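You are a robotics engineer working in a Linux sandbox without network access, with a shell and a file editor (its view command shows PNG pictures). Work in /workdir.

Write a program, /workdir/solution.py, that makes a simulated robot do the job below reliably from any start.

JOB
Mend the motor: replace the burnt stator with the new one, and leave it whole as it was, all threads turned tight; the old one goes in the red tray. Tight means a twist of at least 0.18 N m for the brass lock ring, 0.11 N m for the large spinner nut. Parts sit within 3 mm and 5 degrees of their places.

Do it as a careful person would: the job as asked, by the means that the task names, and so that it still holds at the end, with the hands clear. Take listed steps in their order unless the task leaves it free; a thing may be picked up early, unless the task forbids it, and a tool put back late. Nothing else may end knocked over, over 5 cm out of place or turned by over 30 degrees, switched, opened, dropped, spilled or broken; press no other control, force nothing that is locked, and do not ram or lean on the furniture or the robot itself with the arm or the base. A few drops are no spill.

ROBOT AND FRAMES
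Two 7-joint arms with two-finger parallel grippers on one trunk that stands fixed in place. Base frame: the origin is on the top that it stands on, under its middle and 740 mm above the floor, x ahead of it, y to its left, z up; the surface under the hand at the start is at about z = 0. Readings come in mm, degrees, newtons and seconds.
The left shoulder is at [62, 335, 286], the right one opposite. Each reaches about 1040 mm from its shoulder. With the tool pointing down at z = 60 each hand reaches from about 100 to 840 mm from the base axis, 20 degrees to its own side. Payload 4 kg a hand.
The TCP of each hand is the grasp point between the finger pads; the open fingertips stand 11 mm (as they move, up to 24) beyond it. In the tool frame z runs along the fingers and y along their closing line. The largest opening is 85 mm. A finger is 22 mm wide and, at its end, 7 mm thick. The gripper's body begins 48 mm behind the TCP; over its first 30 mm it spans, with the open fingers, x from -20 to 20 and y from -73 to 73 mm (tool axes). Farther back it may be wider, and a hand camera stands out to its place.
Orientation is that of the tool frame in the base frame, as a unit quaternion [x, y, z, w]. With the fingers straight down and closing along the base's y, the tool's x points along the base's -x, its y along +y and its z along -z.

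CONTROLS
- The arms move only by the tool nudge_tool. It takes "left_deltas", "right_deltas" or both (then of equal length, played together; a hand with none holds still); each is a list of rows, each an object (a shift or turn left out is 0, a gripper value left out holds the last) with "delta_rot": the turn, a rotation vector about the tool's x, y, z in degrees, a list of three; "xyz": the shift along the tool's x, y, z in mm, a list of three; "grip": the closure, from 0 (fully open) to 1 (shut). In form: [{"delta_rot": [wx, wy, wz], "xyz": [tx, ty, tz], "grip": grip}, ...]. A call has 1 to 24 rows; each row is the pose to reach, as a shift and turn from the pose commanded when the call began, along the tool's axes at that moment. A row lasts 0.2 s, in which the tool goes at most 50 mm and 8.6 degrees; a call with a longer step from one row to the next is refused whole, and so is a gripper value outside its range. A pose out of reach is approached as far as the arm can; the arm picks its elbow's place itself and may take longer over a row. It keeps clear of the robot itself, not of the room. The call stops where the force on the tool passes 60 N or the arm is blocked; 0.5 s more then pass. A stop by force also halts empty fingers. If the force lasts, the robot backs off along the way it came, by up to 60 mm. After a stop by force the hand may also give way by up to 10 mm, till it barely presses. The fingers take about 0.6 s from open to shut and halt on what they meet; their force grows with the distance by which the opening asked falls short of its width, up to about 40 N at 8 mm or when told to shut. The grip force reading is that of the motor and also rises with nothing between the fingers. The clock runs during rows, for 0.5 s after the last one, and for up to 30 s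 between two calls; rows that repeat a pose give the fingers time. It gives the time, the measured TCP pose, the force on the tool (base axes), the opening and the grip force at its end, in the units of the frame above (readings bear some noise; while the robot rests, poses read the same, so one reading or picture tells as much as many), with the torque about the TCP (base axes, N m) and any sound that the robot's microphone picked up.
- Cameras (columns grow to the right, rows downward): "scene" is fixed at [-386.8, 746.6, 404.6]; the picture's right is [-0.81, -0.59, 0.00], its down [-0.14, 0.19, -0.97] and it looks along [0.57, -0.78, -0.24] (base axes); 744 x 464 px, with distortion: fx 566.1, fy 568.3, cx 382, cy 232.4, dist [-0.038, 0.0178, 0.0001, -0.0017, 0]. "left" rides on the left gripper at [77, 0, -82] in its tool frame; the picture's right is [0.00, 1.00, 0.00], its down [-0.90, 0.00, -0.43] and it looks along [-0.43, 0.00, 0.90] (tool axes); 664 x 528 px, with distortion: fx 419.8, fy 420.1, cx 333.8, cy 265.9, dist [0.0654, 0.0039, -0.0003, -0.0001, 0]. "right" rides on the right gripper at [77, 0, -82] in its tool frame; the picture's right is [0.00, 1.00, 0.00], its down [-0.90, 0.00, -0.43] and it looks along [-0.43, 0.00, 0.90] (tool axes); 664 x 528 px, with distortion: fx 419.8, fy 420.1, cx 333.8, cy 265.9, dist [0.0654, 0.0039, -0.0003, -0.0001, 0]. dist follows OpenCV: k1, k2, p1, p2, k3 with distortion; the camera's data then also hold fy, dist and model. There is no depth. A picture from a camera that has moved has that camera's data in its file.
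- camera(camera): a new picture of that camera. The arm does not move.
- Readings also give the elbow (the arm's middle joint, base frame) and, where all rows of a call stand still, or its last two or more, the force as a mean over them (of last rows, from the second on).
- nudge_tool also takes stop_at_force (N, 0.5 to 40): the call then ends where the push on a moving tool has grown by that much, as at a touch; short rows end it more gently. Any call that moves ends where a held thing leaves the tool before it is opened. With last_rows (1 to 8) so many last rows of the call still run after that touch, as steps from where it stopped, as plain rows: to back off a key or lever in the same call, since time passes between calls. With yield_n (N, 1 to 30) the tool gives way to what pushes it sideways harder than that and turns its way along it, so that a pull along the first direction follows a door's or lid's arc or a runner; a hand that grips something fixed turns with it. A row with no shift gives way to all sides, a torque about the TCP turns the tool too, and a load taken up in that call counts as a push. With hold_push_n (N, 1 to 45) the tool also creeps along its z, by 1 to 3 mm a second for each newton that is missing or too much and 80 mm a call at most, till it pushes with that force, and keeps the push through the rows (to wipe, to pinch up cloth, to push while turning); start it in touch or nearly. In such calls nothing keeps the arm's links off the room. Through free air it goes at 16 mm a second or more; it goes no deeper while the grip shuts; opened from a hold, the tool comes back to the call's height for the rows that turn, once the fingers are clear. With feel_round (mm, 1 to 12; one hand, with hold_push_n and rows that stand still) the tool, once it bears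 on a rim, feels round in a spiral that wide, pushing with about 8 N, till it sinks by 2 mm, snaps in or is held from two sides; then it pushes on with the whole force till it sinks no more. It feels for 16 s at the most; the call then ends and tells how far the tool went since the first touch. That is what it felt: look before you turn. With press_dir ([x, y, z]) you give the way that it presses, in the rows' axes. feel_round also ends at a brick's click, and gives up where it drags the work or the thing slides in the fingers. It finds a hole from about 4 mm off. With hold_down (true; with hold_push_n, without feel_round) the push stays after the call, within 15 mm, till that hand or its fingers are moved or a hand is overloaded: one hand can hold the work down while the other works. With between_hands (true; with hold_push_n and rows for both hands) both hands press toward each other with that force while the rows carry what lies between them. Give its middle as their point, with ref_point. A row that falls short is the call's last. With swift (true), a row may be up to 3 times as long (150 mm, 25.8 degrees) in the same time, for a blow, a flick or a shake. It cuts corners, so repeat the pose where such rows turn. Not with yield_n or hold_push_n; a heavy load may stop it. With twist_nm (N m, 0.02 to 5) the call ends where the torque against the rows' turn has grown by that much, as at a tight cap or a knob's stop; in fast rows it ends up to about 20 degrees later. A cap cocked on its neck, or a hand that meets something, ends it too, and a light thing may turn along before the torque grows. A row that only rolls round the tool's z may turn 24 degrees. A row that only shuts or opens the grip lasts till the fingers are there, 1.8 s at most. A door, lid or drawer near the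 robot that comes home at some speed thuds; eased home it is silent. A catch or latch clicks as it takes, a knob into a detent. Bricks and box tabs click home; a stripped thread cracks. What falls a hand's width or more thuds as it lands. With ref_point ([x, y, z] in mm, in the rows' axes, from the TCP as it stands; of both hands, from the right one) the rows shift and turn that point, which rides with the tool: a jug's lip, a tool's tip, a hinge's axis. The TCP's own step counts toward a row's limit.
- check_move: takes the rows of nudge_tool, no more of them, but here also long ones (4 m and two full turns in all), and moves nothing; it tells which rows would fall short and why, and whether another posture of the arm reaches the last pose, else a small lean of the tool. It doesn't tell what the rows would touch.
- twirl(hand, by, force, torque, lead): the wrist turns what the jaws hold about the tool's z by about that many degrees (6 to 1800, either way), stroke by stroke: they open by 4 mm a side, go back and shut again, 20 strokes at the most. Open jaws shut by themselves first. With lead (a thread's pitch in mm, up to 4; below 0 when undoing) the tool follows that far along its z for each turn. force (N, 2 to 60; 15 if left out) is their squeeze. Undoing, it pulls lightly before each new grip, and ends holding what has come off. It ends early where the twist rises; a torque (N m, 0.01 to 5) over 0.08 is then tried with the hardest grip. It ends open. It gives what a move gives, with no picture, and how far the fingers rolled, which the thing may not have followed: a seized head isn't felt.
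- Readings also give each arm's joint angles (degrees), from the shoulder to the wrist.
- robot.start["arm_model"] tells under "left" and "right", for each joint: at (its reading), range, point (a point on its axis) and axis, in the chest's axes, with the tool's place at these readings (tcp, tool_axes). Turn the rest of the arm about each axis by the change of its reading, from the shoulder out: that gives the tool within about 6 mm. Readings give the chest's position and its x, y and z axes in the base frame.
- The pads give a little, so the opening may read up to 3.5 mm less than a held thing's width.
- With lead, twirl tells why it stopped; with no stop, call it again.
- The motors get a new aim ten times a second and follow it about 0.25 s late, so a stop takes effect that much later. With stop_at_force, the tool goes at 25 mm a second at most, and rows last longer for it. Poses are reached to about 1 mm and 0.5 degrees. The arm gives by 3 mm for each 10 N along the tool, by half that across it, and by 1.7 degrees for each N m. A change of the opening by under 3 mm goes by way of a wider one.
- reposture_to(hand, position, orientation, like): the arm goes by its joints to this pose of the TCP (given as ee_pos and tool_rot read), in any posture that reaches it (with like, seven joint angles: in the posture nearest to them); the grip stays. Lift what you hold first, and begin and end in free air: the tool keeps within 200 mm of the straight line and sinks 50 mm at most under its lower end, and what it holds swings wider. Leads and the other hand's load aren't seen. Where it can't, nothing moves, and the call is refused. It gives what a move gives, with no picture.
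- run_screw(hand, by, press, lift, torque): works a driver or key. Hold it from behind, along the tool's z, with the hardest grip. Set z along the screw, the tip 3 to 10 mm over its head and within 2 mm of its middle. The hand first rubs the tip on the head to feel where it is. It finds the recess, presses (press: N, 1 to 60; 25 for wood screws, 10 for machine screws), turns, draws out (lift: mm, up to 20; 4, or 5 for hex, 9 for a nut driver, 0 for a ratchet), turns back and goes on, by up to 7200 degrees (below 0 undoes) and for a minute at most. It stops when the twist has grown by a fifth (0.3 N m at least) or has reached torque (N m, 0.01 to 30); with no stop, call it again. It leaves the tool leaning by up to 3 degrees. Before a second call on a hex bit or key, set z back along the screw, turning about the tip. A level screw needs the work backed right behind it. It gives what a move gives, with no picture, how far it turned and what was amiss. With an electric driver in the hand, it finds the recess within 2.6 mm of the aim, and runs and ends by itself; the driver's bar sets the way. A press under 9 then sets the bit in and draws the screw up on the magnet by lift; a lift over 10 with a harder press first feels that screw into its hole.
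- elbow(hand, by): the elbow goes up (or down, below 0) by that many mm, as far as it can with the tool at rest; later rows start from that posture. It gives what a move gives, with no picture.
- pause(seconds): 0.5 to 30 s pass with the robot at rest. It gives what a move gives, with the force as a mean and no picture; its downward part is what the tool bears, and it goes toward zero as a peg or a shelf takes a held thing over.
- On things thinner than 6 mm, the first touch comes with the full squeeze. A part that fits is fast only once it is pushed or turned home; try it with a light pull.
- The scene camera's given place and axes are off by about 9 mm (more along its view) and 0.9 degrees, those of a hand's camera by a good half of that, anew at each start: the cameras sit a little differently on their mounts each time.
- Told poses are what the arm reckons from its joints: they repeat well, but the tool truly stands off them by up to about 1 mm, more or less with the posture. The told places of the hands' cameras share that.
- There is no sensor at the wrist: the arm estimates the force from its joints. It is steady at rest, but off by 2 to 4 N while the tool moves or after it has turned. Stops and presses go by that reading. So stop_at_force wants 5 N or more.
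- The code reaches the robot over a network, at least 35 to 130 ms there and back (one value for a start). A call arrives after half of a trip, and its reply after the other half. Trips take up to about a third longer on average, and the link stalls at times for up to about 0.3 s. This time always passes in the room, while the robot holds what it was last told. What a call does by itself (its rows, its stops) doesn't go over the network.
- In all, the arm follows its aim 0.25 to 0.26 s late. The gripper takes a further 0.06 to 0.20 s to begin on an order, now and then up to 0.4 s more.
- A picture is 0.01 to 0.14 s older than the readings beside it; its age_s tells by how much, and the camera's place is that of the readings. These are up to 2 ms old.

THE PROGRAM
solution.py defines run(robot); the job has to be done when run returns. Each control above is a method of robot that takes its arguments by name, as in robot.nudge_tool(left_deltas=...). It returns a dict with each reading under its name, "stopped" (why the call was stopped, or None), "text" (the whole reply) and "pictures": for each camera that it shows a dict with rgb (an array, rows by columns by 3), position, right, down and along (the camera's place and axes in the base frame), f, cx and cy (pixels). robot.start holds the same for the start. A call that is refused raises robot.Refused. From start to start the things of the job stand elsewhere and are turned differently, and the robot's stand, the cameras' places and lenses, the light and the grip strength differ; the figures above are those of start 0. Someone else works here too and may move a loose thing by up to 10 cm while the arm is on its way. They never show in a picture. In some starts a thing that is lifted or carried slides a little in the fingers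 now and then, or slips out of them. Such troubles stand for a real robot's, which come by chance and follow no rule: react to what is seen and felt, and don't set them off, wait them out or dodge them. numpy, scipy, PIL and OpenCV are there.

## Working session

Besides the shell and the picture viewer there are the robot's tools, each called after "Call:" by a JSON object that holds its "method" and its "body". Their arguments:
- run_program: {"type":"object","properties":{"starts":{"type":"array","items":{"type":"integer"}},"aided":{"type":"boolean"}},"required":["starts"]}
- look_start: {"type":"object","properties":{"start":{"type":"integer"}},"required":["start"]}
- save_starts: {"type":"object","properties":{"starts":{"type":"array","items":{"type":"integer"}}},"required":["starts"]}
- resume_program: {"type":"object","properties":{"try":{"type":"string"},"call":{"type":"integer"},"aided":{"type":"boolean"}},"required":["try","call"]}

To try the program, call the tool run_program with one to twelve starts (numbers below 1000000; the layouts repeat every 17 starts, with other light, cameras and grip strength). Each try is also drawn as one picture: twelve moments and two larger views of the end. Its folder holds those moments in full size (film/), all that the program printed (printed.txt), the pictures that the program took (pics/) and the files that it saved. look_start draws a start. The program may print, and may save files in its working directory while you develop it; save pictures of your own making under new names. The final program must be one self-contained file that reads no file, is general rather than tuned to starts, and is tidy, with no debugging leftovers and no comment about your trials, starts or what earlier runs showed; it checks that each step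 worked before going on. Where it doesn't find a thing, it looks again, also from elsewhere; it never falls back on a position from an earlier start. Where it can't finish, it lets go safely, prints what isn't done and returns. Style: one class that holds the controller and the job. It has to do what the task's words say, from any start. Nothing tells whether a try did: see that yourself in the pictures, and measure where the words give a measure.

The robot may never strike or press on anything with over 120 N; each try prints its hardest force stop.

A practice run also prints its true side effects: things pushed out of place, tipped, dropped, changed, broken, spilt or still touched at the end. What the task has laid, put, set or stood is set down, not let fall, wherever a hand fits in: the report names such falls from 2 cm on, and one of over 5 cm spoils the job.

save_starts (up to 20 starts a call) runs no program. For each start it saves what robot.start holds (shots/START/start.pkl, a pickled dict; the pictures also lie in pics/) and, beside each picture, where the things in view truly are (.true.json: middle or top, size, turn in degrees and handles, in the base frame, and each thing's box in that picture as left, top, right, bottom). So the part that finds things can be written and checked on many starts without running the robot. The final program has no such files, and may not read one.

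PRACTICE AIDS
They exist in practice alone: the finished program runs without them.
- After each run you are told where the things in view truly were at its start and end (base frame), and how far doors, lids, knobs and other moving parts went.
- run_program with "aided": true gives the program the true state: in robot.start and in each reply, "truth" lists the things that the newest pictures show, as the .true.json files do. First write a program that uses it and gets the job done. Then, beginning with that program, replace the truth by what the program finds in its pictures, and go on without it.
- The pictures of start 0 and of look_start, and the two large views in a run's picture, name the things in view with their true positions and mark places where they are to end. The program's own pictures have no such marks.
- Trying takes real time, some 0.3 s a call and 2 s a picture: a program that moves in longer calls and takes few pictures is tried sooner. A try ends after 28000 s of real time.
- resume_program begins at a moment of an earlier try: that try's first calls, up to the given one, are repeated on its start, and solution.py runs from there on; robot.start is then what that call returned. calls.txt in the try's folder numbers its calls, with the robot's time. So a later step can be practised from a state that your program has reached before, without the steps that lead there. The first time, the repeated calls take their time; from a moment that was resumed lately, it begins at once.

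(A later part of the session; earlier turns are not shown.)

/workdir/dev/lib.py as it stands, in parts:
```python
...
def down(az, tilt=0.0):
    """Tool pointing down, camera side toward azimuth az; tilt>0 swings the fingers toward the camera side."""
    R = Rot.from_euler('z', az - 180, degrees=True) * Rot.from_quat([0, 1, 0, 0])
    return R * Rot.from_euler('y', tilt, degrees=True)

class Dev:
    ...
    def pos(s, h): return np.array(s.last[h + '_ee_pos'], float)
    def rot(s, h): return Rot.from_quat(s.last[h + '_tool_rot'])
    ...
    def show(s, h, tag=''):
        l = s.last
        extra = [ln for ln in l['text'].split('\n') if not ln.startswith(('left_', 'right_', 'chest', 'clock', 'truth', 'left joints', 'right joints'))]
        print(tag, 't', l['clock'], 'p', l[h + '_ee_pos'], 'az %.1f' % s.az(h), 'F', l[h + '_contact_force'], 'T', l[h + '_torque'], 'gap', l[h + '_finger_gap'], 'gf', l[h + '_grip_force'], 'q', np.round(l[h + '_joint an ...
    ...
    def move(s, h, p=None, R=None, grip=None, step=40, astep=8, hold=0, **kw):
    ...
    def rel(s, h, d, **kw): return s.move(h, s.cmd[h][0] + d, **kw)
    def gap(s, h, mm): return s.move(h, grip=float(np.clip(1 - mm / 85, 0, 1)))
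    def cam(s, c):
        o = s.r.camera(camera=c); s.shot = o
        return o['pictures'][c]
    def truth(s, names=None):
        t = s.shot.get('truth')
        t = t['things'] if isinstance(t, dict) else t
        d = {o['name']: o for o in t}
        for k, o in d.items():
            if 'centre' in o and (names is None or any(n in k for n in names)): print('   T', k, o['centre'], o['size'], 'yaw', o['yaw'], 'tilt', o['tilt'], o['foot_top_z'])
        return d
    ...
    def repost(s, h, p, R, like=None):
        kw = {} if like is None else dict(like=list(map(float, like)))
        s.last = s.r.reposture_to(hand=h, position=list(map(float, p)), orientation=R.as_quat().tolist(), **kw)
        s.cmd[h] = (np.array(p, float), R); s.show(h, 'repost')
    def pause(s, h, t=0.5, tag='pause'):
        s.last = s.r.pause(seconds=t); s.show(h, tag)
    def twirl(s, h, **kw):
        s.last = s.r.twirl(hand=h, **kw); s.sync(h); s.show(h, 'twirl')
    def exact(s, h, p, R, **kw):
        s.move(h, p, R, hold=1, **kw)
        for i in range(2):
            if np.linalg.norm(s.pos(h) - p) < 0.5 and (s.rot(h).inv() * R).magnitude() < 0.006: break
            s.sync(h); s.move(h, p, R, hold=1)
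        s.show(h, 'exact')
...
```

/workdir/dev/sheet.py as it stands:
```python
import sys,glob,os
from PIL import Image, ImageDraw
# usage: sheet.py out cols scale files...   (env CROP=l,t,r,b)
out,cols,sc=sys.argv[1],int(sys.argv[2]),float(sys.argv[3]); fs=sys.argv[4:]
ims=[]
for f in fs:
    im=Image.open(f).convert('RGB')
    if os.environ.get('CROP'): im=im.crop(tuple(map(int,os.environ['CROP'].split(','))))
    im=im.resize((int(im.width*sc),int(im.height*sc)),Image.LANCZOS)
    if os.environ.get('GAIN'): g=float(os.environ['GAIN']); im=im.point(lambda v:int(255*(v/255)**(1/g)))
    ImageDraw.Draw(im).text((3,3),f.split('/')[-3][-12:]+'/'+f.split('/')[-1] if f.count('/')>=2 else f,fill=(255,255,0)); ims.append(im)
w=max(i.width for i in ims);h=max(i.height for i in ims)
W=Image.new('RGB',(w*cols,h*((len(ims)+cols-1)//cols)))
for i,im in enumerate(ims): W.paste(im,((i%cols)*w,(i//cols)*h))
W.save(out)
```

```bash
cd /workdir; D=$(ls -d runs/*|tail -1); echo $D; tail -2 $D/calls.txt; cat $D/printed.txt | grep -v 'new stator'| cut -c1-220|head -32; CROP=180,150,480,450 python3 dev/sheet.py pics/z.png 5 1.05 $(ls $D/pics/*_left.png | tail -16)
```

```text
runs/008_start0
177 293.0 s camera
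178 293.1 s camera
 t 218.1 p [160.1, -100.4, 125.2] az 60.4 F [3.2, -0.3, 1.2] T [-0.16, 0.46, -0.16] gap 26.1 gf 39.5 q [94, 32, 26, 103, -17, 49, -121] [] 
touch t 222.8 p [245.3, -100.1, 25.4] az 60.3 F [-0.8, 0.4, -0.6] T [-0.01, -0.19, 0.03] gap 26.1 gf 39.7 q [80, 44, 20, 102, -23, 38, -106] [] stopped in row 6 (left hand): the force on the tool changed by as much as wa
   T white spacer collar [160.0, -100.0, 60.0] [25.0, 25.0, 6.0] yaw -90.0 tilt 0 [57.0, 63.0]
   T brass lock ring [245.0, -100.0, 5.0] [26.0, 26.0, 9.0] yaw 17.0 tilt 0 [0.0, 9.0]
   T burnt stator [160.0, -100.0, 48.0] [40.0, 40.0, 18.0] yaw -90.0 tilt 0 [39.0, 57.0]
exact t 229.4 p [160.1, -100.1, 100.4] az 59.9 F [-2.5, -0.1, -1.5] T [0.09, -0.37, 0.05] gap 41.6 gf 0.1 q [93, 34, 24, 105, -18, 45, -119] [] 
 t 231.1 p [159.8, -100.5, 81.7] az 59.9 F [-4.0, 0.5, -0.9] T [0.09, -0.58, 0.07] gap 41.6 gf 0.1 q [92, 36, 23, 106, -20, 42, -118] [] 
 t 232.2 p [159.7, -100.5, 81.9] az 59.9 F [-4.2, 0.5, -1.1] T [0.1, -0.6, 0.08] gap 24.1 gf 39.0 q [92, 36, 23, 106, -20, 42, -118] [] 
 t 235.5 p [159.9, -100.4, 107.6] az 59.7 F [2.5, -0.2, -1.4] T [-0.08, 0.42, -0.2] gap 24.1 gf 39.6 q [93, 33, 24, 105, -18, 46, -120] [] 
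   T white spacer collar [160.0, -100.0, 86.0] [25.0, 25.0, 6.0] yaw -90.0 tilt 0 [83.0, 89.0]
   T brass lock ring [245.0, -100.0, 5.0] [26.0, 26.0, 9.0] yaw 17.0 tilt 0 [0.0, 9.0]
   T burnt stator [160.0, -100.0, 48.0] [40.0, 40.0, 18.0] yaw -90.0 tilt 0 [39.0, 57.0]
touch t 241.2 p [245.1, -30.5, 24.7] az 59.8 F [-0.9, 0.6, 0.2] T [-0.04, 0.02, 0.05] gap 24.1 gf 40.4 q [75, 39, 18, 115, -24, 29, -100] [] stopped in row 6 (left hand): the force on the tool changed by as much as was a
   T white spacer collar [246.0, -30.0, 3.0] [25.0, 25.0, 6.0] yaw -90.0 tilt 0 [0.0, 6.0]
   T brass lock ring [245.0, -100.0, 5.0] [26.0, 26.0, 9.0] yaw 17.0 tilt 0 [0.0, 9.0]
   T burnt stator [160.0, -100.0, 48.0] [40.0, 40.0, 18.0] yaw -90.0 tilt 0 [39.0, 57.0]
exact t 248.9 p [160.9, -100.0, 100.4] az 59.9 F [0.1, 0.3, -1.5] T [-0.05, 0.01, -0.04] gap 60.1 gf 0.0 q [93, 34, 23, 105, -18, 45, -120] [] 
 t 250.7 p [160.6, -99.8, 65.0] az 59.9 F [0.0, 2.3, 0.7] T [-0.12, 0.0, -0.07] gap 60.1 gf 0.1 q [91, 38, 22, 107, -20, 40, -118] [] 
 t 251.9 p [160.3, -99.7, 65.3] az 59.9 F [0.5, 1.9, -0.3] T [-0.1, 0.09, -0.13] gap 39.9 gf 39.6 q [91, 38, 21, 107, -20, 40, -118] [] 
 t 256.6 p [160.6, -99.5, 106.2] az 59.9 F [-0.8, -1.6, -1.9] T [0.03, 0.0, 0.07] gap 39.9 gf 40.0 q [93, 33, 24, 105, -18, 46, -120] [] 
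   T white spacer collar [246.0, -30.0, 3.0] [25.0, 25.0, 6.0] yaw -90.0 tilt 0 [0.0, 6.0]
   T brass lock ring [245.0, -100.0, 5.0] [26.0, 26.0, 9.0] yaw 17.0 tilt 0 [0.0, 9.0]
   T burnt stator [161.0, -100.0, 89.0] [40.0, 40.0, 18.0] yaw -90.0 tilt 1 [79.0, 98.0]
touch t 266.5 p [396.6, 269.2, 30.4] az 48.1 F [-0.1, -0.6, 2.8] T [0.15, 0.24, 0.12] gap 39.9 gf 39.8 q [27, 35, 22, 127, -33, 23, -26] [] stopped in row 6 (left hand): the force on the tool changed by as much as was as
   T white spacer collar [246.0, -30.0, 3.0] [25.0, 25.0, 6.0] yaw -90.0 tilt 0 [0.0, 6.0]
   T brass lock ring [245.0, -100.0, 5.0] [26.0, 26.0, 9.0] yaw 17.0 tilt 0 [0.0, 9.0]
   T burnt stator [396.0, 269.0, 13.0] [40.0, 40.0, 18.0] yaw -102.0 tilt 0 [4.0, 22.0]
exact t 278.3 p [159.9, -100.4, 100.4] az 59.7 F [0.5, -1.6, 1.9] T [0.32, 0.27, 0.03] gap 60.1 gf 0.1 q [94, 34, 25, 105, -20, 45, -118] [] 
 t 282.6 p [160.0, -100.2, 69.7] az -29.9 F [-1.8, 0.5, 1.0] T [0.11, 0.0, 0.05] gap 60.1 gf 0.1 q [76, 36, -1, 106, 2, 38, -49] [] 
 t 285.3 p [159.7, -100.1, 69.8] az -100.1 F [-1.9, -0.2, 0.3] T [0.18, -0.04, -0.02] gap 60.1 gf 0.0 q [63, 38, -21, 105, 20, 40, 5] [] 
 t 290.5 p [18.1, -188.5, 139.3] az 0.0 F [-0.1, 0.9, 0.7] T [-0.01, 0.05, -0.09] gap 60.1 gf 0.1 q [97, 37, 4, 86, -2, 57, -92] [] 
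exact t 292.9 p [18.9, -187.6, 55.0] az 0.0 F [-0.3, -2.4, 1.6] T [0.27, 0.18, -0.05] gap 60.1 gf 0.0 q [96, 45, 3, 90, -3, 46, -92] [] 
```

View /workdir/pics/z.png

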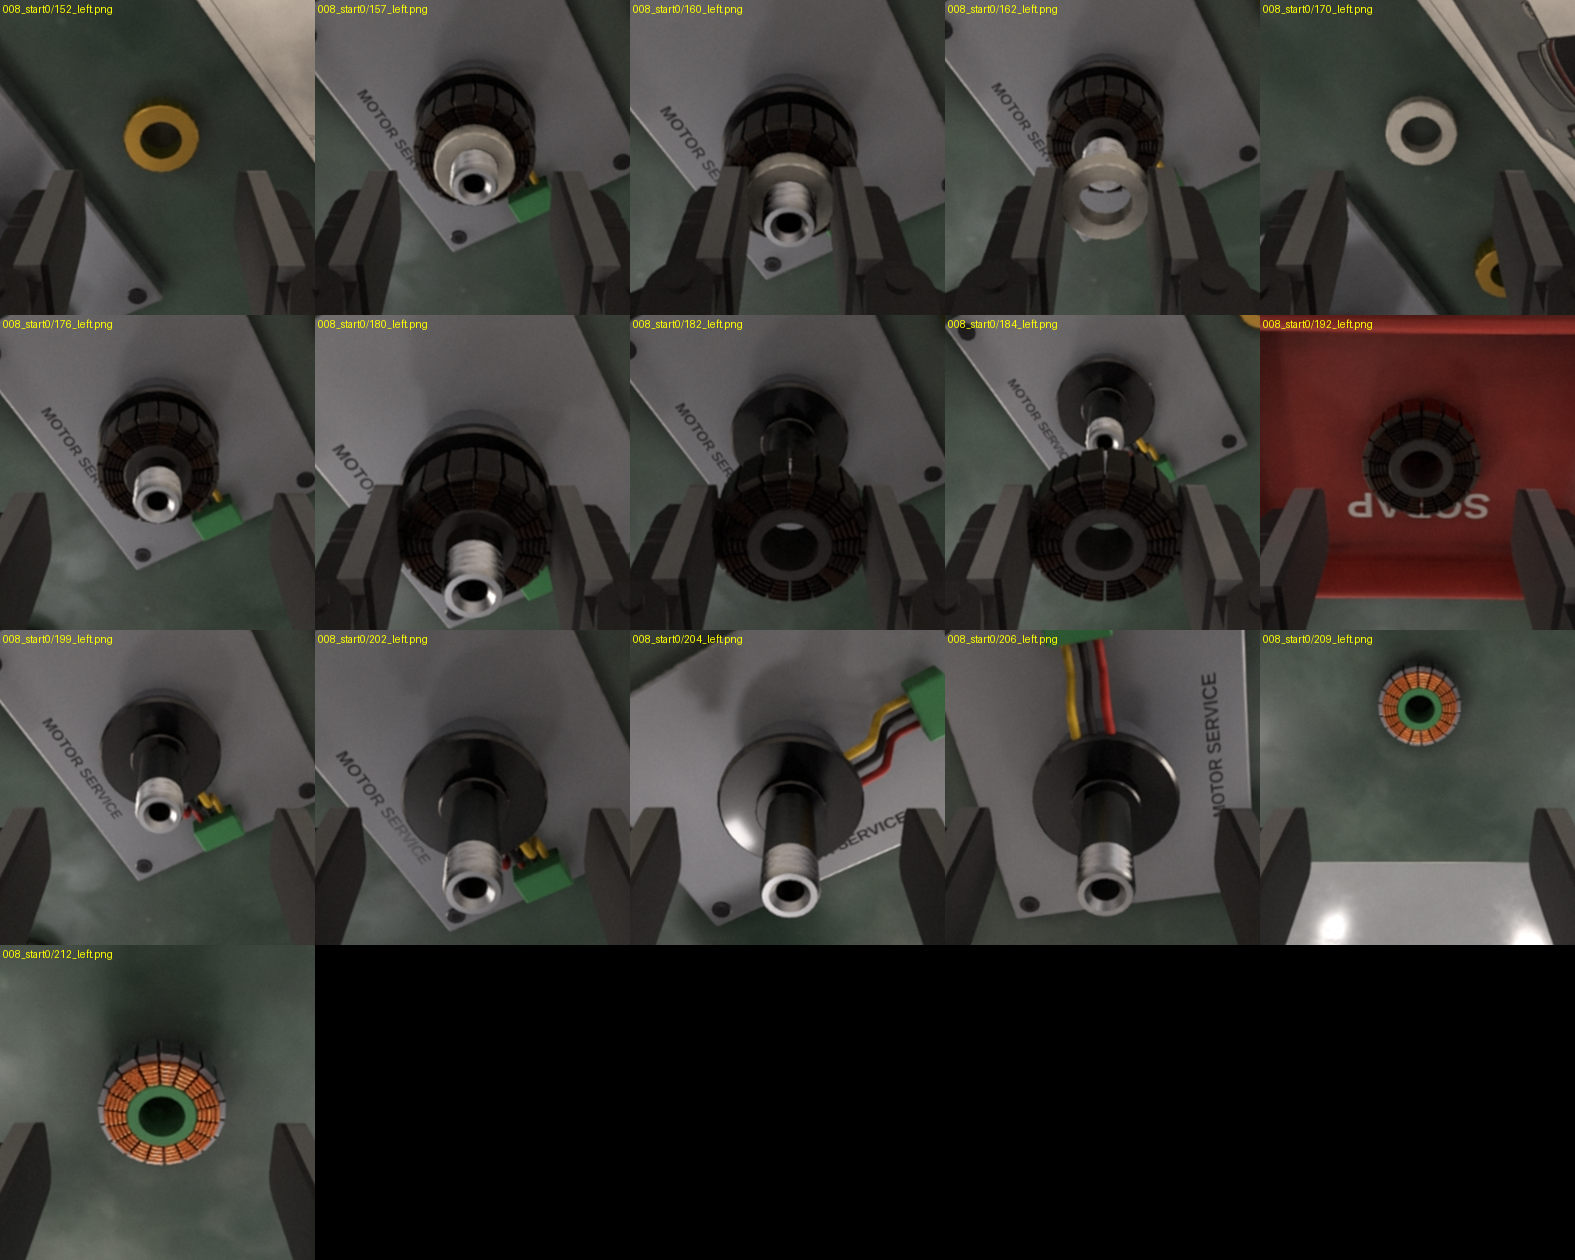

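```bash
cd /workdir; cat > dev/e1.py <<'EOF'
def run(robot):
    d = Dev(robot); h = 'left'
    M = np.array([160, -100, 0.]); S = ['ring', 'spac', 'new']
    c = np.array([19, -188, 0.])
    d.exact(h, c + [0, 0, 26], down(0), step=10); d.gap(h, 0); d.show(h); d.cam(h)
    d.rel(h, [0, 0, 100], step=25)
    d.move(h, M + [0, 0, 125], down(60), step=25); d.exact(h, M + [0, 0, 104], down(60)); d.cam(h); d.truth(['new'])
    d.move(h, M + [0, 0, 62], step=2.2, stop_at_force=12); d.show(h, 'in'); d.cam(h); d.truth(['new'])
    d.gap(h, 52); d.show(h); d.rel(h, [0, 0, 60], step=20); d.cam(h); T = d.truth(S)
    c = np.array([245.5, -30, 0.])
    d.move(h, c + [0, 0, 125], down(60)); d.exact(h, c + [0, 0, 25], down(60), step=20); d.gap(h, 0); d.show(h); d.cam(h)
    d.rel(h, [0, 0, 100], step=25)
    d.move(h, M + [0, 0, 125], down(60), step=25); d.exact(h, M + [0, 0, 104], down(60)); d.cam(h); d.truth(['spac'])
    d.move(h, M + [0, 0, 78], step=2.2, stop_at_force=12); d.show(h, 'in'); d.cam(h); d.truth(['spac'])
    d.gap(h, 40); d.show(h); d.rel(h, [0, 0, 45], step=20); d.cam(h); T = d.truth(S)
    c = np.array([245, -100, 0.])
    d.move(h, c + [0, 0, 125], down(60)); d.exact(h, c + [0, 0, 25.5], down(60), step=20); d.gap(h, 0); d.show(h); d.cam(h)
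    d.rel(h, [0, 0, 100], step=25)
    d.move(h, M + [0, 0, 125], down(100), step=25); d.exact(h, M + [0, 0, 104], down(100)); d.cam(h); d.truth(['ring'])
    d.move(h, M + [0, 0, 84], step=2.2, stop_at_force=8); d.show(h, 'in'); d.cam(h); d.truth(['ring'])
    z = d.pos(h)[2]
    for k in range(12):
        d.move(h, M + [0, 0, z - 1.2], down(-20), astep=8, hold=1, twist_nm=0.25); d.show(h, 'turned'); d.cam(h); T = d.truth(['ring'])
        z = T['brass lock ring']['foot_top_z'][0] + 25.5
        d.gap(h, 36)
        d.move(h, M + [0, 0, z], down(100), astep=8, hold=1)
        d.gap(h, 0)
EOF
cat dev/lib.py dev/e1.py > solution.py
```

```text
(no output)
```

Call:
{"method": "resume_program", "body": {"try": "008_start0", "call": 176, "aided": true}}

```text
start 0: the program ran to its end; ended at 455 s after 107 calls; force stops 0; side effects: ms ring is still touched; picture: runs/009_start0/film.png
truly, at the start (base frame, mm): long propeller middle [160.0, -100.0, 86.0], turned -75.0 degrees; blue washer middle [160.0, -100.0, 93.0], turned -90.0 degrees; rotor bell middle [160.0, -100.0, 71.0], turned -90.0 degrees; large spinner nut middle [160.0, -100.0, 108.0], turned -90.0 degrees; scrap top [395.0, 269.0, 4.0], turned 138.0 degrees; leaflet middle [382.0, -109.0, 133.0], turned -82.0 degrees; red tray middle [395.0, 269.0, 14.0], turned 138.0 degrees
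truly, at the end (base frame, mm): new stator middle [160.0, -101.0, 48.0], turned 153.0 degrees; white spacer collar middle [117.0, -253.0, 3.0], turned 76.0 degrees; long propeller middle [170.0, 110.0, 49.0], turned -75.0 degrees; blue washer middle [170.0, 110.0, 56.0], turned -90.0 degrees; brass lock ring middle [160.0, -100.0, 67.0], turned 56.0 degrees; rotor bell middle [170.0, 109.0, 34.0], turned -90.0 degrees; large spinner nut middle [170.0, 109.0, 71.0], turned -90.0 degrees; burnt stator middle [396.0, 269.0, 13.0], turned -102.0 degrees; scrap top [395.0, 269.0, 4.0], turned 138.0 degrees; leaflet middle [383.0, -108.0, 133.0], turned -82.0 degrees; orange wire reel middle [530.0, -660.0, 25.0], turned -90.0 degrees; red tray middle [395.0, 269.0, 14.0], turned 138.0 degrees
7, -101.0, 90.3] az 80.2 F [1.2, -1.3, 1.4] T [0.13, 0.12, 0.11] gap 25.7 gf 39.7 q [94, 35, 25, 105, -20, 44, -138] [] stopped in row 3 (left hand): the torque grew by the amount asked; the commanded pose is now the measured one
   T brass lock ring [160.0, -100.0, 69.0] [26.0, 26.0, 9.0] yaw 43.0 tilt 0 [65.0, 74.0]
turned t 385.4 p [159.3, -99.6, 90.1] az -19.9 F [2.7, -0.2, 4.3] T [0.14, 0.45, 0.14] gap 25.1 gf 39.8 q [75, 34, -3, 105, 3, 41, -60] [] 
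   T brass lock ring [160.0, -100.0, 69.0] [26.0, 26.0, 9.0] yaw -78.0 tilt 0 [65.0, 74.0]
turned t 395.4 p [159.9, -99.9, 90.5] az -19.8 F [0.8, 2.4, 3.8] T [-0.33, 0.16, -0.12] gap 26.1 gf 39.4 q [75, 34, -3, 105, 2, 41, -59] [] 
   T brass lock ring [160.0, -100.0, 69.0] [26.0, 26.0, 9.0] yaw 162.0 tilt 0 [64.0, 73.0]
turned t 405.9 p [159.5, -99.9, 88.7] az -19.7 F [1.5, 0.7, 4.3] T [0.03, 0.35, -0.07] gap 24.1 gf 39.3 q [75, 34, -3, 105, 2, 41, -59] [] 
   T brass lock ring [160.0, -100.0, 68.0] [26.0, 26.0, 9.0] yaw 49.0 tilt 0 [64.0, 73.0]
turned t 416.6 p [159.7, -99.6, 88.8] az -20.0 F [3.8, 0.1, 2.6] T [-0.07, 0.64, 0.01] gap 25.7 gf 40.0 q [75, 34, -3, 105, 3, 41, -59] [] 
   T brass lock ring [160.0, -100.0, 68.0] [26.0, 26.0, 9.0] yaw -72.0 tilt 0 [64.0, 73.0]
turned t 426.8 p [159.6, -99.8, 89.4] az -19.8 F [1.0, -0.2, 1.9] T [0.35, 0.15, -0.17] gap 25.7 gf 39.4 q [75, 34, -3, 105, 2, 41, -59] [] 
   T brass lock ring [160.0, -100.0, 68.0] [26.0, 26.0, 9.0] yaw 169.0 tilt 0 [63.0, 72.0]
turned t 438.0 p [159.9, -99.9, 87.8] az -0.6 F [2.8, 0.7, 2.2] T [-0.17, 0.29, -0.18] gap 24.1 gf 40.2 q [78, 34, 2, 105, -2, 41, -74] [] stopped in row 15 (left hand): the torque grew by the amount asked; the commanded pose is now the measured one
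   T brass lock ring [160.0, -100.0, 67.0] [26.0, 26.0, 9.0] yaw 67.0 tilt 0 [63.0, 72.0]
turned t 445.1 p [159.9, -99.9, 88.4] az 75.8 F [1.6, 3.5, 2.5] T [-0.36, 0.34, -0.03] gap 24.4 gf 39.9 q [93, 35, 24, 106, -20, 43, -134] [] stopped in row 5 (left hand): the torque grew by the amount asked; the commanded pose is now the measured one
   T brass lock ring [160.0, -100.0, 67.0] [26.0, 26.0, 9.0] yaw 56.0 tilt 0 [63.0, 72.0]
turned t 450.7 p [160.0, -99.5, 88.4] az 78.4 F [0.5, -1.0, -0.7] T [-0.06, 0.2, 0.02] gap 24.1 gf 39.8 q [93, 35, 24, 106, -21, 44, -136] [] stopped in row 4 (left hand): the torque grew by the amount asked; the commanded pose is now the measured one
   T brass lock ring [160.0, -100.0, 67.0] [26.0, 26.0, 9.0] yaw 56.0 tilt 0 [63.0, 72.0]
```

```bash
cd /workdir; D=$(ls -d runs/*|tail -1); echo $D; tail -2 $D/calls.txt; cat $D/printed.txt | cut -c1-190|head -36
```

```text
runs/009_start0
282 453.1 s nudge_tool
283 454.7 s nudge_tool
exact t 296.3 p [19.1, -188.1, 25.9] az 0.0 F [1.5, -3.4, -0.3] T [0.51, 0.37, -0.05] gap 60.1 gf 0.0 q [97, 47, 4, 91, -3, 42, -92] [] 
 t 297.9 p [18.9, -188.1, 27.3] az -0.1 F [-0.1, -1.9, 3.6] T [0.39, 0.12, -0.2] gap 39.9 gf 39.7 q [96, 48, 3, 90, -4, 42, -91] [] 
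exact t 304.5 p [159.8, -100.0, 103.9] az 60.4 F [-0.8, 0.2, -0.1] T [0.15, 0.17, -0.02] gap 39.9 gf 39.2 q [91, 33, 21, 105, -16, 44, -122] [] 
   T new stator [160.0, -101.0, 85.0] [40.0, 40.0, 18.0] yaw 153.0 tilt 1 [76.0, 95.0]
in t 309.1 p [160.0, -100.0, 66.4] az 60.5 F [3.3, 2.6, 9.3] T [0.43, 0.12, 0.02] gap 39.9 gf 39.7 q [90, 37, 19, 107, -18, 39, -121] [] 
   T new stator [160.0, -101.0, 48.0] [40.0, 40.0, 18.0] yaw 153.0 tilt 0 [39.0, 57.0]
 t 311.2 p [159.9, -100.0, 66.5] az 60.4 F [1.3, -2.9, 0.5] T [0.2, 0.01, 0.04] gap 52.1 gf 0.1 q [90, 37, 19, 107, -18, 39, -121] [] 
   T new stator [160.0, -101.0, 48.0] [40.0, 40.0, 18.0] yaw 153.0 tilt 0 [39.0, 57.0]
   T white spacer collar [246.0, -30.0, 3.0] [25.0, 25.0, 6.0] yaw -90.0 tilt 0 [0.0, 6.0]
   T brass lock ring [245.0, -100.0, 5.0] [26.0, 26.0, 9.0] yaw 17.0 tilt 0 [0.0, 9.0]
exact t 317.5 p [245.4, -29.7, 24.5] az 59.7 F [-0.9, -0.4, 2.5] T [-0.37, -0.08, -0.12] gap 52.5 gf 0.1 q [74, 39, 16, 115, -21, 29, -103] [] 
 t 318.7 p [247.3, -28.2, 24.0] az 60.3 F [2.0, 1.4, 1.5] T [-0.17, 0.15, 0.02] gap 23.1 gf 39.6 q [73, 39, 16, 115, -21, 29, -103] [] 
exact t 324.6 p [159.7, -99.2, 103.8] az 60.1 F [0.3, -0.3, 1.6] T [-0.12, -0.11, -0.07] gap 23.1 gf 39.9 q [91, 33, 20, 105, -16, 45, -122] [] 
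   T white spacer collar [158.0, -102.0, 85.0] [25.0, 25.0, 6.0] yaw -96.0 tilt 4 [81.0, 89.0]
in t 326.9 p [159.5, -100.1, 94.6] az 60.1 F [0.0, -0.5, -0.5] T [0.13, 0.05, 0.11] gap 23.1 gf 40.0 q [91, 34, 20, 105, -16, 44, -122] [] stopped in row 8 (left hand): the force on the tool
   T white spacer collar [158.0, -103.0, 76.0] [25.0, 25.0, 6.0] yaw -97.0 tilt 2 [73.0, 80.0]
 t 328.2 p [159.5, -100.1, 94.6] az 60.1 F [-0.1, -0.5, -0.3] T [0.15, 0.04, 0.13] gap 39.9 gf 0.0 q [91, 34, 20, 105, -16, 44, -122] [] 
   T new stator [160.0, -101.0, 48.0] [40.0, 40.0, 18.0] yaw 153.0 tilt 0 [39.0, 57.0]
   T white spacer collar [117.0, -253.0, 3.0] [25.0, 25.0, 6.0] yaw 76.0 tilt 180 [0.0, 6.0]
   T brass lock ring [245.0, -100.0, 5.0] [26.0, 26.0, 9.0] yaw 17.0 tilt 0 [0.0, 9.0]
exact t 334.4 p [245.3, -99.7, 26.3] az 60.3 F [0.5, -2.4, -1.5] T [0.35, 0.11, 0.07] gap 39.9 gf 0.1 q [78, 44, 17, 102, -20, 37, -110] [] 
 t 335.5 p [245.4, -99.7, 26.2] az 60.2 F [0.4, -2.6, -1.4] T [0.39, 0.16, -0.09] gap 26.1 gf 39.7 q [77, 44, 17, 102, -20, 37, -109] [] 
exact t 341.5 p [159.8, -100.7, 104.7] az 100.0 F [-0.4, -1.3, -2.3] T [0.28, -0.11, 0.1] gap 26.1 gf 39.9 q [98, 34, 31, 105, -24, 47, -155] [] 
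   T brass lock ring [160.0, -102.0, 83.0] [26.0, 26.0, 9.0] yaw 56.0 tilt 0 [79.0, 88.0]
in t 344.0 p [159.8, -99.0, 92.2] az 100.0 F [-2.4, -0.4, 0.3] T [0.21, -0.41, 0.14] gap 26.1 gf 39.8 q [97, 36, 30, 106, -24, 45, -154] [] stopped in row 9 (left hand): the force on the too
   T brass lock ring [160.0, -100.0, 70.0] [26.0, 26.0, 9.0] yaw 56.0 tilt 0 [66.0, 75.0]
turned t 347.9 p [160.6, -100.1, 91.7] az -20.1 F [6.7, 4.5, 4.9] T [-0.48, 0.73, -0.31] gap 26.1 gf 39.9 q [75, 34, -3, 104, 3, 42, -59] [] 
   T brass lock ring [160.0, -100.0, 70.0] [26.0, 26.0, 9.0] yaw -63.0 tilt 0 [66.0, 75.0]
turned t 359.2 p [158.6, -99.7, 91.2] az -20.5 F [2.4, 2.1, 3.6] T [0.17, 0.82, 0.02] gap 24.1 gf 39.8 q [75, 34, -3, 104, 3, 42, -59] [] 
   T brass lock ring [160.0, -100.0, 70.0] [26.0, 26.0, 9.0] yaw -177.0 tilt 0 [65.0, 74.0]
turned t 369.6 p [158.9, -99.7, 89.6] az -20.4 F [0.9, 2.3, 1.7] T [0.05, 0.34, 0.04] gap 25.7 gf 40.0 q [74, 34, -3, 104, 3, 42, -59] [] 
   T brass lock ring [160.0, -100.0, 69.0] [26.0, 26.0, 9.0] yaw 62.0 tilt 0 [65.0, 74.0]
turned t 377.6 p [159.7, -101.0, 90.3] az 80.2 F [1.2, -1.3, 1.4] T [0.13, 0.12, 0.11] gap 25.7 gf 39.7 q [94, 35, 25, 105, -20, 44, -138] [] stopped in row 3 (left hand): the torque grew by
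   T brass lock ring [160.0, -100.0, 69.0] [26.0, 26.0, 9.0] yaw 43.0 tilt 0 [65.0, 74.0]
turned t 385.4 p [159.3, -99.6, 90.1] az -19.9 F [2.7, -0.2, 4.3] T [0.14, 0.45, 0.14] gap 25.1 gf 39.8 q [75, 34, -3, 105, 3, 41, -60] [] 
   T brass lock ring [160.0, -100.0, 69.0] [26.0, 26.0, 9.0] yaw -78.0 tilt 0 [65.0, 74.0]
```

```bash
cd /workdir; D=runs/009_start0; CROP=130,100,560,470 python3 dev/sheet.py pics/z.png 4 0.9 $(ls $D/pics/*_left.png | tail -23 | head -11); ls $D/pics | head -30 | tr '\n' ' '; sed -n 176,232p $D/calls.txt | tr '\n' ';'
```

```text
219_left.json 219_left.png 225_left.json 225_left.png 227_left.json 227_left.png 231_left.json 231_left.png 237_left.json 237_left.png 243_left.json 243_left.png 245_left.json 245_left.png 249_left.json 249_left.png 255_left.json 255_left.png 261_left.json 261_left.png 263_left.json 263_left.png 266_left.json 266_left.png 271_left.json 271_left.png 277_left.json 277_left.png 282_left.json 282_left.png 176 292.9 s nudge_tool;177 294.3 s nudge_tool;178 295.3 s nudge_tool;179 296.3 s nudge_tool;180 297.9 s nudge_tool;181 298.0 s camera;182 299.4 s nudge_tool;183 301.6 s nudge_tool;184 302.5 s nudge_tool;185 303.5 s nudge_tool;186 304.5 s nudge_tool;187 304.6 s camera;188 309.1 s nudge_tool;189 309.2 s camera;190 311.2 s nudge_tool;191 312.6 s nudge_tool;192 312.6 s camera;193 313.8 s nudge_tool;194 315.6 s nudge_tool;195 316.6 s nudge_tool;196 317.5 s nudge_tool;197 318.7 s nudge_tool;198 318.8 s camera;199 320.2 s nudge_tool;200 321.7 s nudge_tool;201 322.7 s nudge_tool;202 323.7 s nudge_tool;203 324.6 s nudge_tool;204 324.7 s camera;205 326.9 s nudge_tool;206 327.0 s camera;207 328.2 s nudge_tool;208 329.4 s nudge_tool;209 329.4 s camera;210 330.6 s nudge_tool;211 332.4 s nudge_tool;212 333.4 s nudge_tool;213 334.4 s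 nudge_tool;214 335.5 s nudge_tool;215 335.6 s camera;216 337.0 s nudge_tool;217 338.6 s nudge_tool;218 339.6 s nudge_tool;219 340.6 s nudge_tool;220 341.5 s nudge_tool;221 341.6 s camera;222 344.0 s nudge_tool;223 344.1 s camera;224 347.9 s nudge_tool;225 347.9 s camera;226 349.3 s nudge_tool;227 353.3 s nudge_tool;228 354.5 s nudge_tool;229 359.2 s nudge_tool;230 359.3 s camera;231 360.7 s nudge_tool;232 364.7 s nudge_tool;
```

View /workdir/pics/z.png

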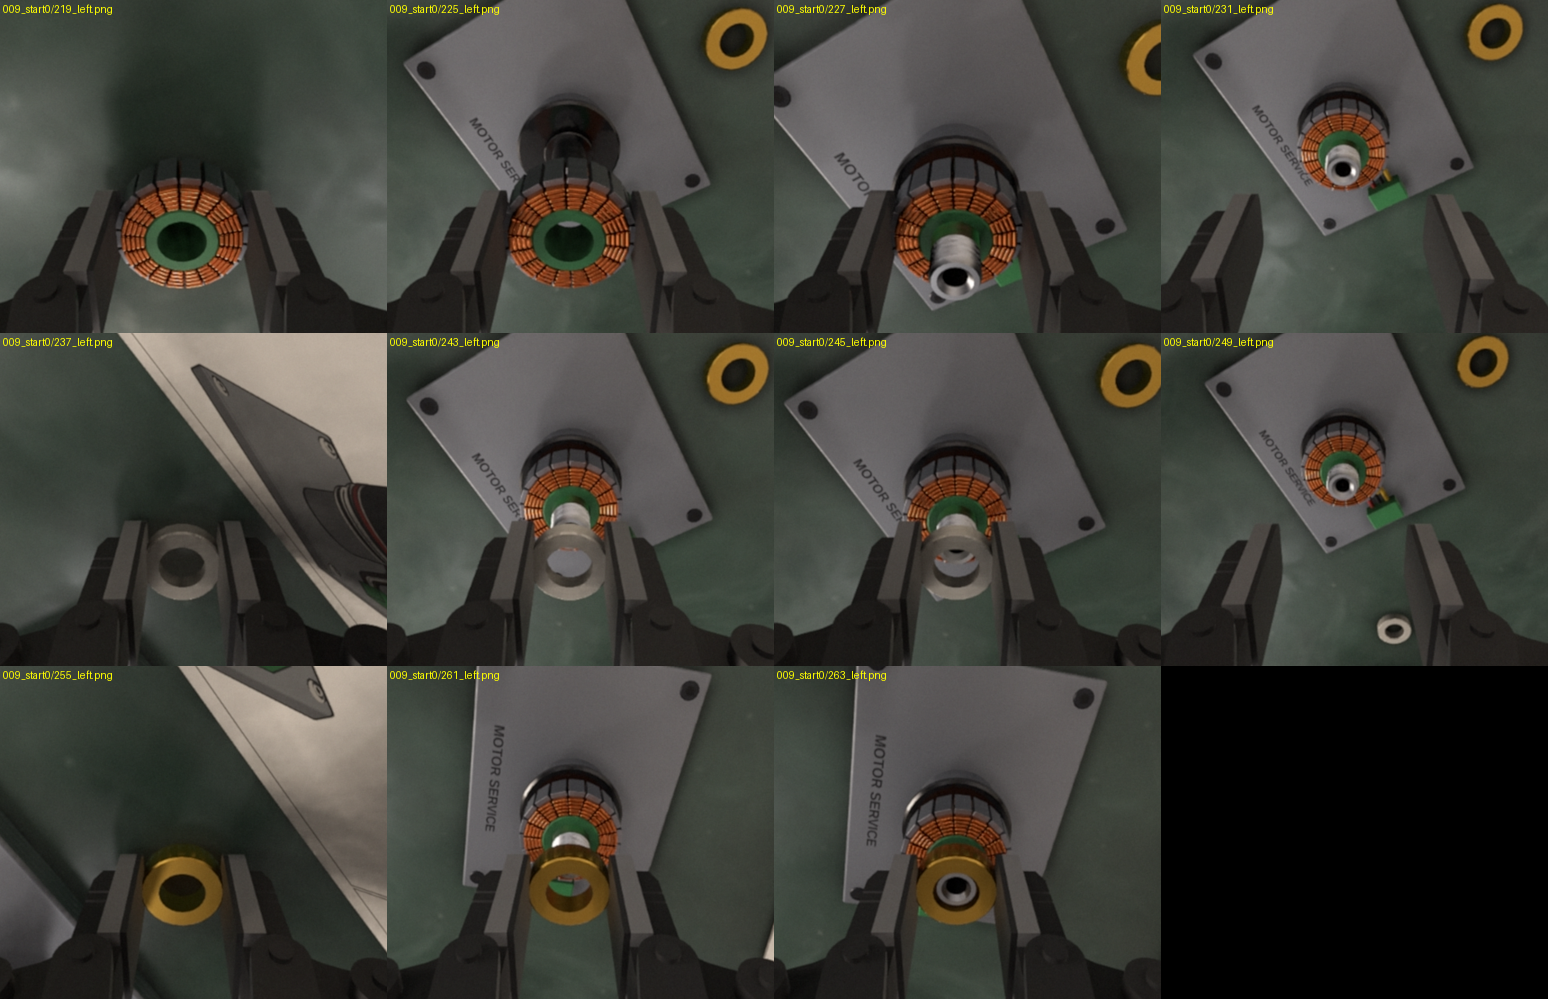

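```bash
cd /workdir; cat > dev/e1.py <<'EOF'
def run(robot):
    d = Dev(robot); h = 'left'
    M = np.array([160, -100, 0.]); N = ['bell', 'prop', 'nut']
    d.pause(h)
    for a in (99, 98, 97, 96, 94, 92, 88, 80, 70):
        d.move(h, None, down(a), astep=2, hold=3); d.show(h)
    d.cam(h); d.truth(['ring'])
    d.gap(h, 36); d.pause(h)
    d.twirl(h, by=60, force=30, torque=0.25, lead=1); d.cam(h); d.truth(['ring'])
    d.rel(h, [0, 0, 60], grip=0.2)
    c = np.array([170, 109.5, 0.])
    d.move(h, c + [0, 0, 150], down(105)); d.exact(h, c + [0, 0, 45], down(105), step=20); d.gap(h, 0); d.show(h); d.cam(h)
    d.rel(h, [0, 0, 100], step=25)
    d.move(h, M + [0, 0, 145], down(105), step=25); d.exact(h, M + [0, 0, 124], down(105)); d.cam(h); d.truth(N)
    d.move(h, M + [0, 0, 78], step=2.4, stop_at_force=8); d.show(h, 'in'); d.cam(h); d.truth(N)
    d.move(h, M + [0, 0, 76], step=1, stop_at_force=20); d.show(h, 'in'); d.cam(h); d.truth(N)
    d.move(h, M + [0, 0, 82], down(105), hold=2); d.show(h)
    for a in (103, 101, 98, 95):
        d.move(h, None, down(a), astep=1, hold=2, twist_nm=0.3); d.show(h)
        if d.last['stopped']: break
    d.cam(h); d.truth(N)
    d.move(h, None, down(105), astep=1, hold=2); d.show(h)
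    d.gap(h, 65); d.cam(h); d.truth(N)
    d.exact(h, M + [0, 0, 122], down(60), step=10); d.gap(h, 0); d.pause(h)
    for a in (59, 58, 57, 56, 54, 52):
        d.move(h, None, down(a), astep=2, hold=3); d.show(h)
    d.cam(h); d.truth(N)
    d.gap(h, 50); d.pause(h)
EOF
cat dev/lib.py dev/e1.py > solution.py
```

```text
(no output)
```

Call:
{"method": "resume_program", "body": {"try": "009_start0", "call": 283, "aided": true}}

```text
start 0: the program ran to its end; ended at 528 s after 51 calls; force stops 0; side effects: none; picture: runs/010_start0/film.png
truly, at the start (base frame, mm): long propeller middle [160.0, -100.0, 86.0], turned -75.0 degrees; blue washer middle [160.0, -100.0, 93.0], turned -90.0 degrees; rotor bell middle [160.0, -100.0, 71.0], turned -90.0 degrees; large spinner nut middle [160.0, -100.0, 108.0], turned -90.0 degrees; scrap top [395.0, 269.0, 4.0], turned 138.0 degrees; leaflet middle [382.0, -109.0, 133.0], turned -82.0 degrees; red tray middle [395.0, 269.0, 14.0], turned 138.0 degrees
truly, at the end (base frame, mm): new stator middle [160.0, -101.0, 48.0], turned 153.0 degrees; long propeller middle [160.0, -100.0, 86.0], turned -83.0 degrees; blue washer middle [160.0, -100.0, 93.0], turned -98.0 degrees; brass lock ring middle [160.0, -100.0, 67.0], turned 56.0 degrees; rotor bell middle [160.0, -100.0, 71.0], turned -98.0 degrees; large spinner nut middle [160.0, -100.0, 108.0], turned -98.0 degrees; burnt stator middle [396.0, 269.0, 13.0], turned -102.0 degrees; scrap top [395.0, 269.0, 4.0], turned 138.0 degrees; leaflet middle [383.0, -108.0, 133.0], turned -82.0 degrees; orange wire reel middle [530.0, -660.0, 25.0], turned -90.0 degrees
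7, 31, 106, -26, 44, -158] [] 
 t 507.8 p [159.8, -100.1, 81.9] az 104.5 F [0.0, -0.1, 0.0] T [0.0, 0.11, -0.02] gap 47.9 gf 39.2 q [98, 37, 30, 106, -26, 44, -158] [] stopped in row 3 (left hand): the torque grew by the amount asked; the commanded pose is now the measured one
   T long propeller [160.0, -100.0, 86.0] [200.0, 19.0, 9.0] yaw -75.0 tilt 0 [81.0, 90.0]
   T rotor bell [160.0, -100.0, 71.0] [49.0, 49.0, 67.0] yaw -90.0 tilt 0 [37.0, 104.0]
   T large spinner nut [160.0, -100.0, 108.0] [22.0, 22.0, 23.0] yaw -90.0 tilt 0 [96.0, 119.0]
 t 509.1 p [159.8, -100.1, 81.9] az 104.9 F [1.2, 0.1, 0.4] T [-0.07, 0.18, 0.02] gap 47.9 gf 39.5 q [98, 37, 31, 106, -26, 44, -158] [] 
   T long propeller [160.0, -100.0, 86.0] [200.0, 19.0, 9.0] yaw -74.0 tilt 0 [81.0, 90.0]
   T rotor bell [160.0, -100.0, 71.0] [49.0, 49.0, 67.0] yaw -89.0 tilt 0 [37.0, 104.0]
   T large spinner nut [160.0, -100.0, 108.0] [22.0, 22.0, 23.0] yaw -89.0 tilt 0 [96.0, 119.0]
exact t 514.2 p [160.5, -99.7, 122.0] az 60.1 F [3.8, -1.6, 0.1] T [0.07, 0.55, 0.01] gap 65.3 gf 0.0 q [91, 31, 20, 104, -14, 47, -124] [] 
pause t 516.7 p [159.6, -100.0, 121.8] az 59.7 F [0.4, 0.9, 2.1] T [-0.25, 0.36, 0.0] gap 21.1 gf 40.3 q [91, 31, 20, 104, -14, 47, -124] [] 
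 t 518.0 p [159.6, -100.0, 121.8] az 58.9 F [0.2, 0.2, 1.2] T [-0.29, 0.44, -0.01] gap 21.1 gf 40.1 q [91, 31, 20, 104, -14, 47, -123] [] 
 t 519.4 p [159.7, -100.0, 121.8] az 58.0 F [0.4, 0.3, 1.2] T [-0.3, 0.46, -0.02] gap 21.1 gf 39.9 q [90, 31, 20, 104, -14, 47, -122] [] 
 t 520.8 p [159.7, -100.0, 121.8] az 57.2 F [1.8, -0.1, 0.1] T [-0.06, 0.42, -0.08] gap 21.1 gf 39.8 q [90, 31, 20, 104, -13, 47, -122] [] 
 t 522.1 p [159.7, -100.0, 121.8] az 56.3 F [2.0, 0.6, 0.7] T [-0.11, 0.4, -0.04] gap 21.1 gf 39.3 q [90, 31, 19, 104, -13, 47, -121] [] 
 t 523.7 p [159.6, -99.9, 121.8] az 54.2 F [1.7, 1.4, -0.5] T [-0.27, 0.33, -0.03] gap 21.1 gf 39.6 q [90, 31, 19, 104, -13, 47, -119] [] 
 t 525.3 p [159.6, -99.9, 121.8] az 52.0 F [1.8, -0.9, -0.9] T [-0.24, 0.6, -0.01] gap 21.1 gf 39.5 q [90, 31, 18, 104, -12, 46, -118] [] 
   T long propeller [160.0, -100.0, 86.0] [200.0, 19.0, 9.0] yaw -83.0 tilt 0 [81.0, 90.0]
   T rotor bell [160.0, -100.0, 71.0] [49.0, 49.0, 67.0] yaw -98.0 tilt 0 [37.0, 104.0]
   T large spinner nut [160.0, -100.0, 108.0] [22.0, 22.0, 23.0] yaw -98.0 tilt 0 [96.0, 119.0]
pause t 527.6 p [159.9, -99.8, 121.8] az 52.0 F [2.8, -0.1, 1.3] T [-0.05, 0.43, -0.09] gap 50.2 gf 0.0 q [89, 31, 18, 104, -12, 47, -117] []
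```

```bash
cd /workdir; D=$(ls -d runs/*|tail -1); echo $D; cat $D/printed.txt | sed 's/ q \[[^]]*\]//' | cut -c1-250|head -30
```

```text
runs/010_start0
pause t 455.8 p [160.0, -99.8, 88.4] az 100.4 F [-0.9, -1.7, -2.0] T [0.04, 0.16, 0.13] gap 26.1 gf 39.5 [] 
 t 457.2 p [160.0, -99.8, 88.4] az 99.2 F [0.4, -1.9, -1.3] T [0.01, 0.33, 0.33] gap 26.1 gf 39.8 [] 
 t 458.5 p [160.0, -99.8, 88.3] az 98.5 F [-0.3, -1.5, -1.1] T [-0.03, 0.2, 0.27] gap 26.1 gf 39.5 [] 
 t 459.9 p [160.0, -99.7, 88.3] az 97.3 F [0.1, -0.2, -1.4] T [-0.18, 0.11, 0.22] gap 26.1 gf 40.5 [] 
 t 461.3 p [160.0, -99.6, 88.3] az 96.0 F [1.1, 0.6, -1.0] T [-0.3, 0.12, 0.09] gap 25.7 gf 40.0 [] 
 t 462.8 p [160.0, -99.5, 88.3] az 94.1 F [0.8, -0.4, -0.7] T [-0.12, 0.21, 0.11] gap 25.7 gf 39.7 [] 
 t 464.2 p [160.0, -99.5, 88.3] az 91.9 F [2.6, -1.5, 1.4] T [-0.01, 0.41, 0.05] gap 25.7 gf 39.6 [] 
 t 466.0 p [160.0, -99.7, 88.3] az 88.1 F [-0.3, -0.3, 1.8] T [0.26, 0.33, -0.04] gap 25.1 gf 39.9 [] 
 t 468.0 p [159.8, -100.4, 88.5] az 80.2 F [1.8, -0.2, 0.3] T [-0.21, 0.37, 0.16] gap 24.1 gf 39.1 [] 
 t 470.3 p [159.9, -99.9, 88.4] az 70.8 F [1.1, -0.2, -0.5] T [-0.12, 0.36, 0.54] gap 24.8 gf 39.9 [] 
   T brass lock ring [160.0, -100.0, 67.0] [26.0, 26.0, 9.0] yaw 56.0 tilt 0 [63.0, 72.0]
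pause t 472.5 p [159.9, -99.9, 88.4] az 69.8 F [2.7, -0.7, -0.1] T [-0.07, 0.5, 0.07] gap 36.0 gf 0.0 [] 
twirl t 484.1 p [159.8, -100.1, 88.4] az 70.0 F [1.2, -0.1, -0.7] T [-0.24, 0.27, 0.06] gap 38.0 gf 0.1 ['fingers rolled: 0.0', 'strokes: 2', 'stopped: the twist at the wrist rose to the torque asked for'] the twist at the wrist rose to the torque as
   T brass lock ring [160.0, -100.0, 67.0] [26.0, 26.0, 9.0] yaw 56.0 tilt 0 [63.0, 72.0]
exact t 490.1 p [170.3, 109.2, 45.1] az 105.0 F [0.7, 0.0, -0.9] T [-0.3, 0.2, 0.03] gap 68.0 gf 0.0 [] 
 t 491.8 p [170.0, 109.2, 45.0] az 105.0 F [1.0, 1.2, -1.0] T [-0.36, 0.2, 0.09] gap 47.9 gf 40.0 [] 
exact t 498.5 p [160.0, -100.5, 124.2] az 105.0 F [-0.9, 0.7, -3.4] T [-0.18, -0.12, -0.01] gap 47.9 gf 39.8 [] 
   T long propeller [161.0, -100.0, 128.0] [200.0, 19.0, 9.0] yaw -74.0 tilt 0 [123.0, 132.0]
   T rotor bell [160.0, -100.0, 113.0] [49.0, 49.0, 67.0] yaw -89.0 tilt 0 [79.0, 146.0]
   T large spinner nut [160.0, -101.0, 150.0] [22.0, 22.0, 23.0] yaw -89.0 tilt 0 [139.0, 161.0]
in t 503.4 p [159.8, -100.1, 81.9] az 105.0 F [0.6, -0.2, -0.9] T [-0.06, 0.13, 0.08] gap 47.9 gf 39.5 ['heard: snap'] stopped in row 20 (left hand): the force on the tool changed by as much as was asked; the commanded pose now l
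   T long propeller [160.0, -100.0, 86.0] [200.0, 19.0, 9.0] yaw -74.0 tilt 0 [81.0, 90.0]
   T rotor bell [160.0, -100.0, 71.0] [49.0, 49.0, 67.0] yaw -89.0 tilt 0 [37.0, 104.0]
   T large spinner nut [160.0, -100.0, 108.0] [22.0, 22.0, 23.0] yaw -89.0 tilt 0 [96.0, 119.0]
in t 505.5 p [159.8, -100.1, 81.9] az 105.0 F [-3.3, 1.7, 10.5] T [0.07, -0.04, -0.01] gap 47.9 gf 39.9 [] 
   T long propeller [160.0, -100.0, 86.0] [200.0, 19.0, 9.0] yaw -74.0 tilt 0 [81.0, 90.0]
   T rotor bell [160.0, -100.0, 71.0] [49.0, 49.0, 67.0] yaw -89.0 tilt 0 [37.0, 104.0]
   T large spinner nut [160.0, -100.0, 108.0] [22.0, 22.0, 23.0] yaw -89.0 tilt 0 [96.0, 119.0]
 t 506.7 p [159.8, -100.1, 81.9] az 105.0 F [-2.3, -2.7, -2.0] T [0.14, -0.16, 0.08] gap 47.9 gf 39.4 [] 
 t 507.8 p [159.8, -100.1, 81.9] az 104.5 F [0.0, -0.1, 0.0] T [0.0, 0.11, -0.02] gap 47.9 gf 39.2 [] stopped in row 3 (left hand): the torque grew by the amount asked; the commanded pose is now the measured one
```

```bash
cd /workdir; cat > dev/e1.py <<'EOF'
def run(robot):
    d = Dev(robot); h = 'left'
    for a in ('left', 'right'):
        p = d.pos(a); d.move(a, [p[0], p[1], max(p[2], 370)]); d.show(a)
    d.repost('right', [120, -680, 400], down(150), [-80, 10, 0, 80, 0, 90, 130])
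    d.repost(h, [330, 200, 400], down(60), [26, 5, 0, 85, 0, 90, -86])
    log = []
    def shot(tag):
        p = d.cam(h); log.append((tag, p, d.pos(h), d.rot(h).as_quat(), d.shot['truth'])); d.show(h, tag)
    d.move(h, [360, 330, 380], down(70, 15)); shot('tray')
    d.move(h, [280, 100, 380], down(80, 15)); shot('mid')
    d.move(h, [140, -100, 380], down(80, 15)); shot('motor')
    T = d.truth(['bell']); M = np.array(T['rotor bell']['centre']) * [1, 1, 0]
    d.move(h, M + [0, 0, 330], down(80), grip=0.15)
    for az, z in ((80, 230), (80, 160), (10, 190), (-60, 160)):
        d.move(h, M + [0, 0, z], down(az), hold=1); shot('cal')
    pickle.dump(log, open('log.pkl', 'wb'))
    d.cam('scene')
EOF
cat dev/lib.py dev/e1.py > solution.py
```

```text
(no output)
```

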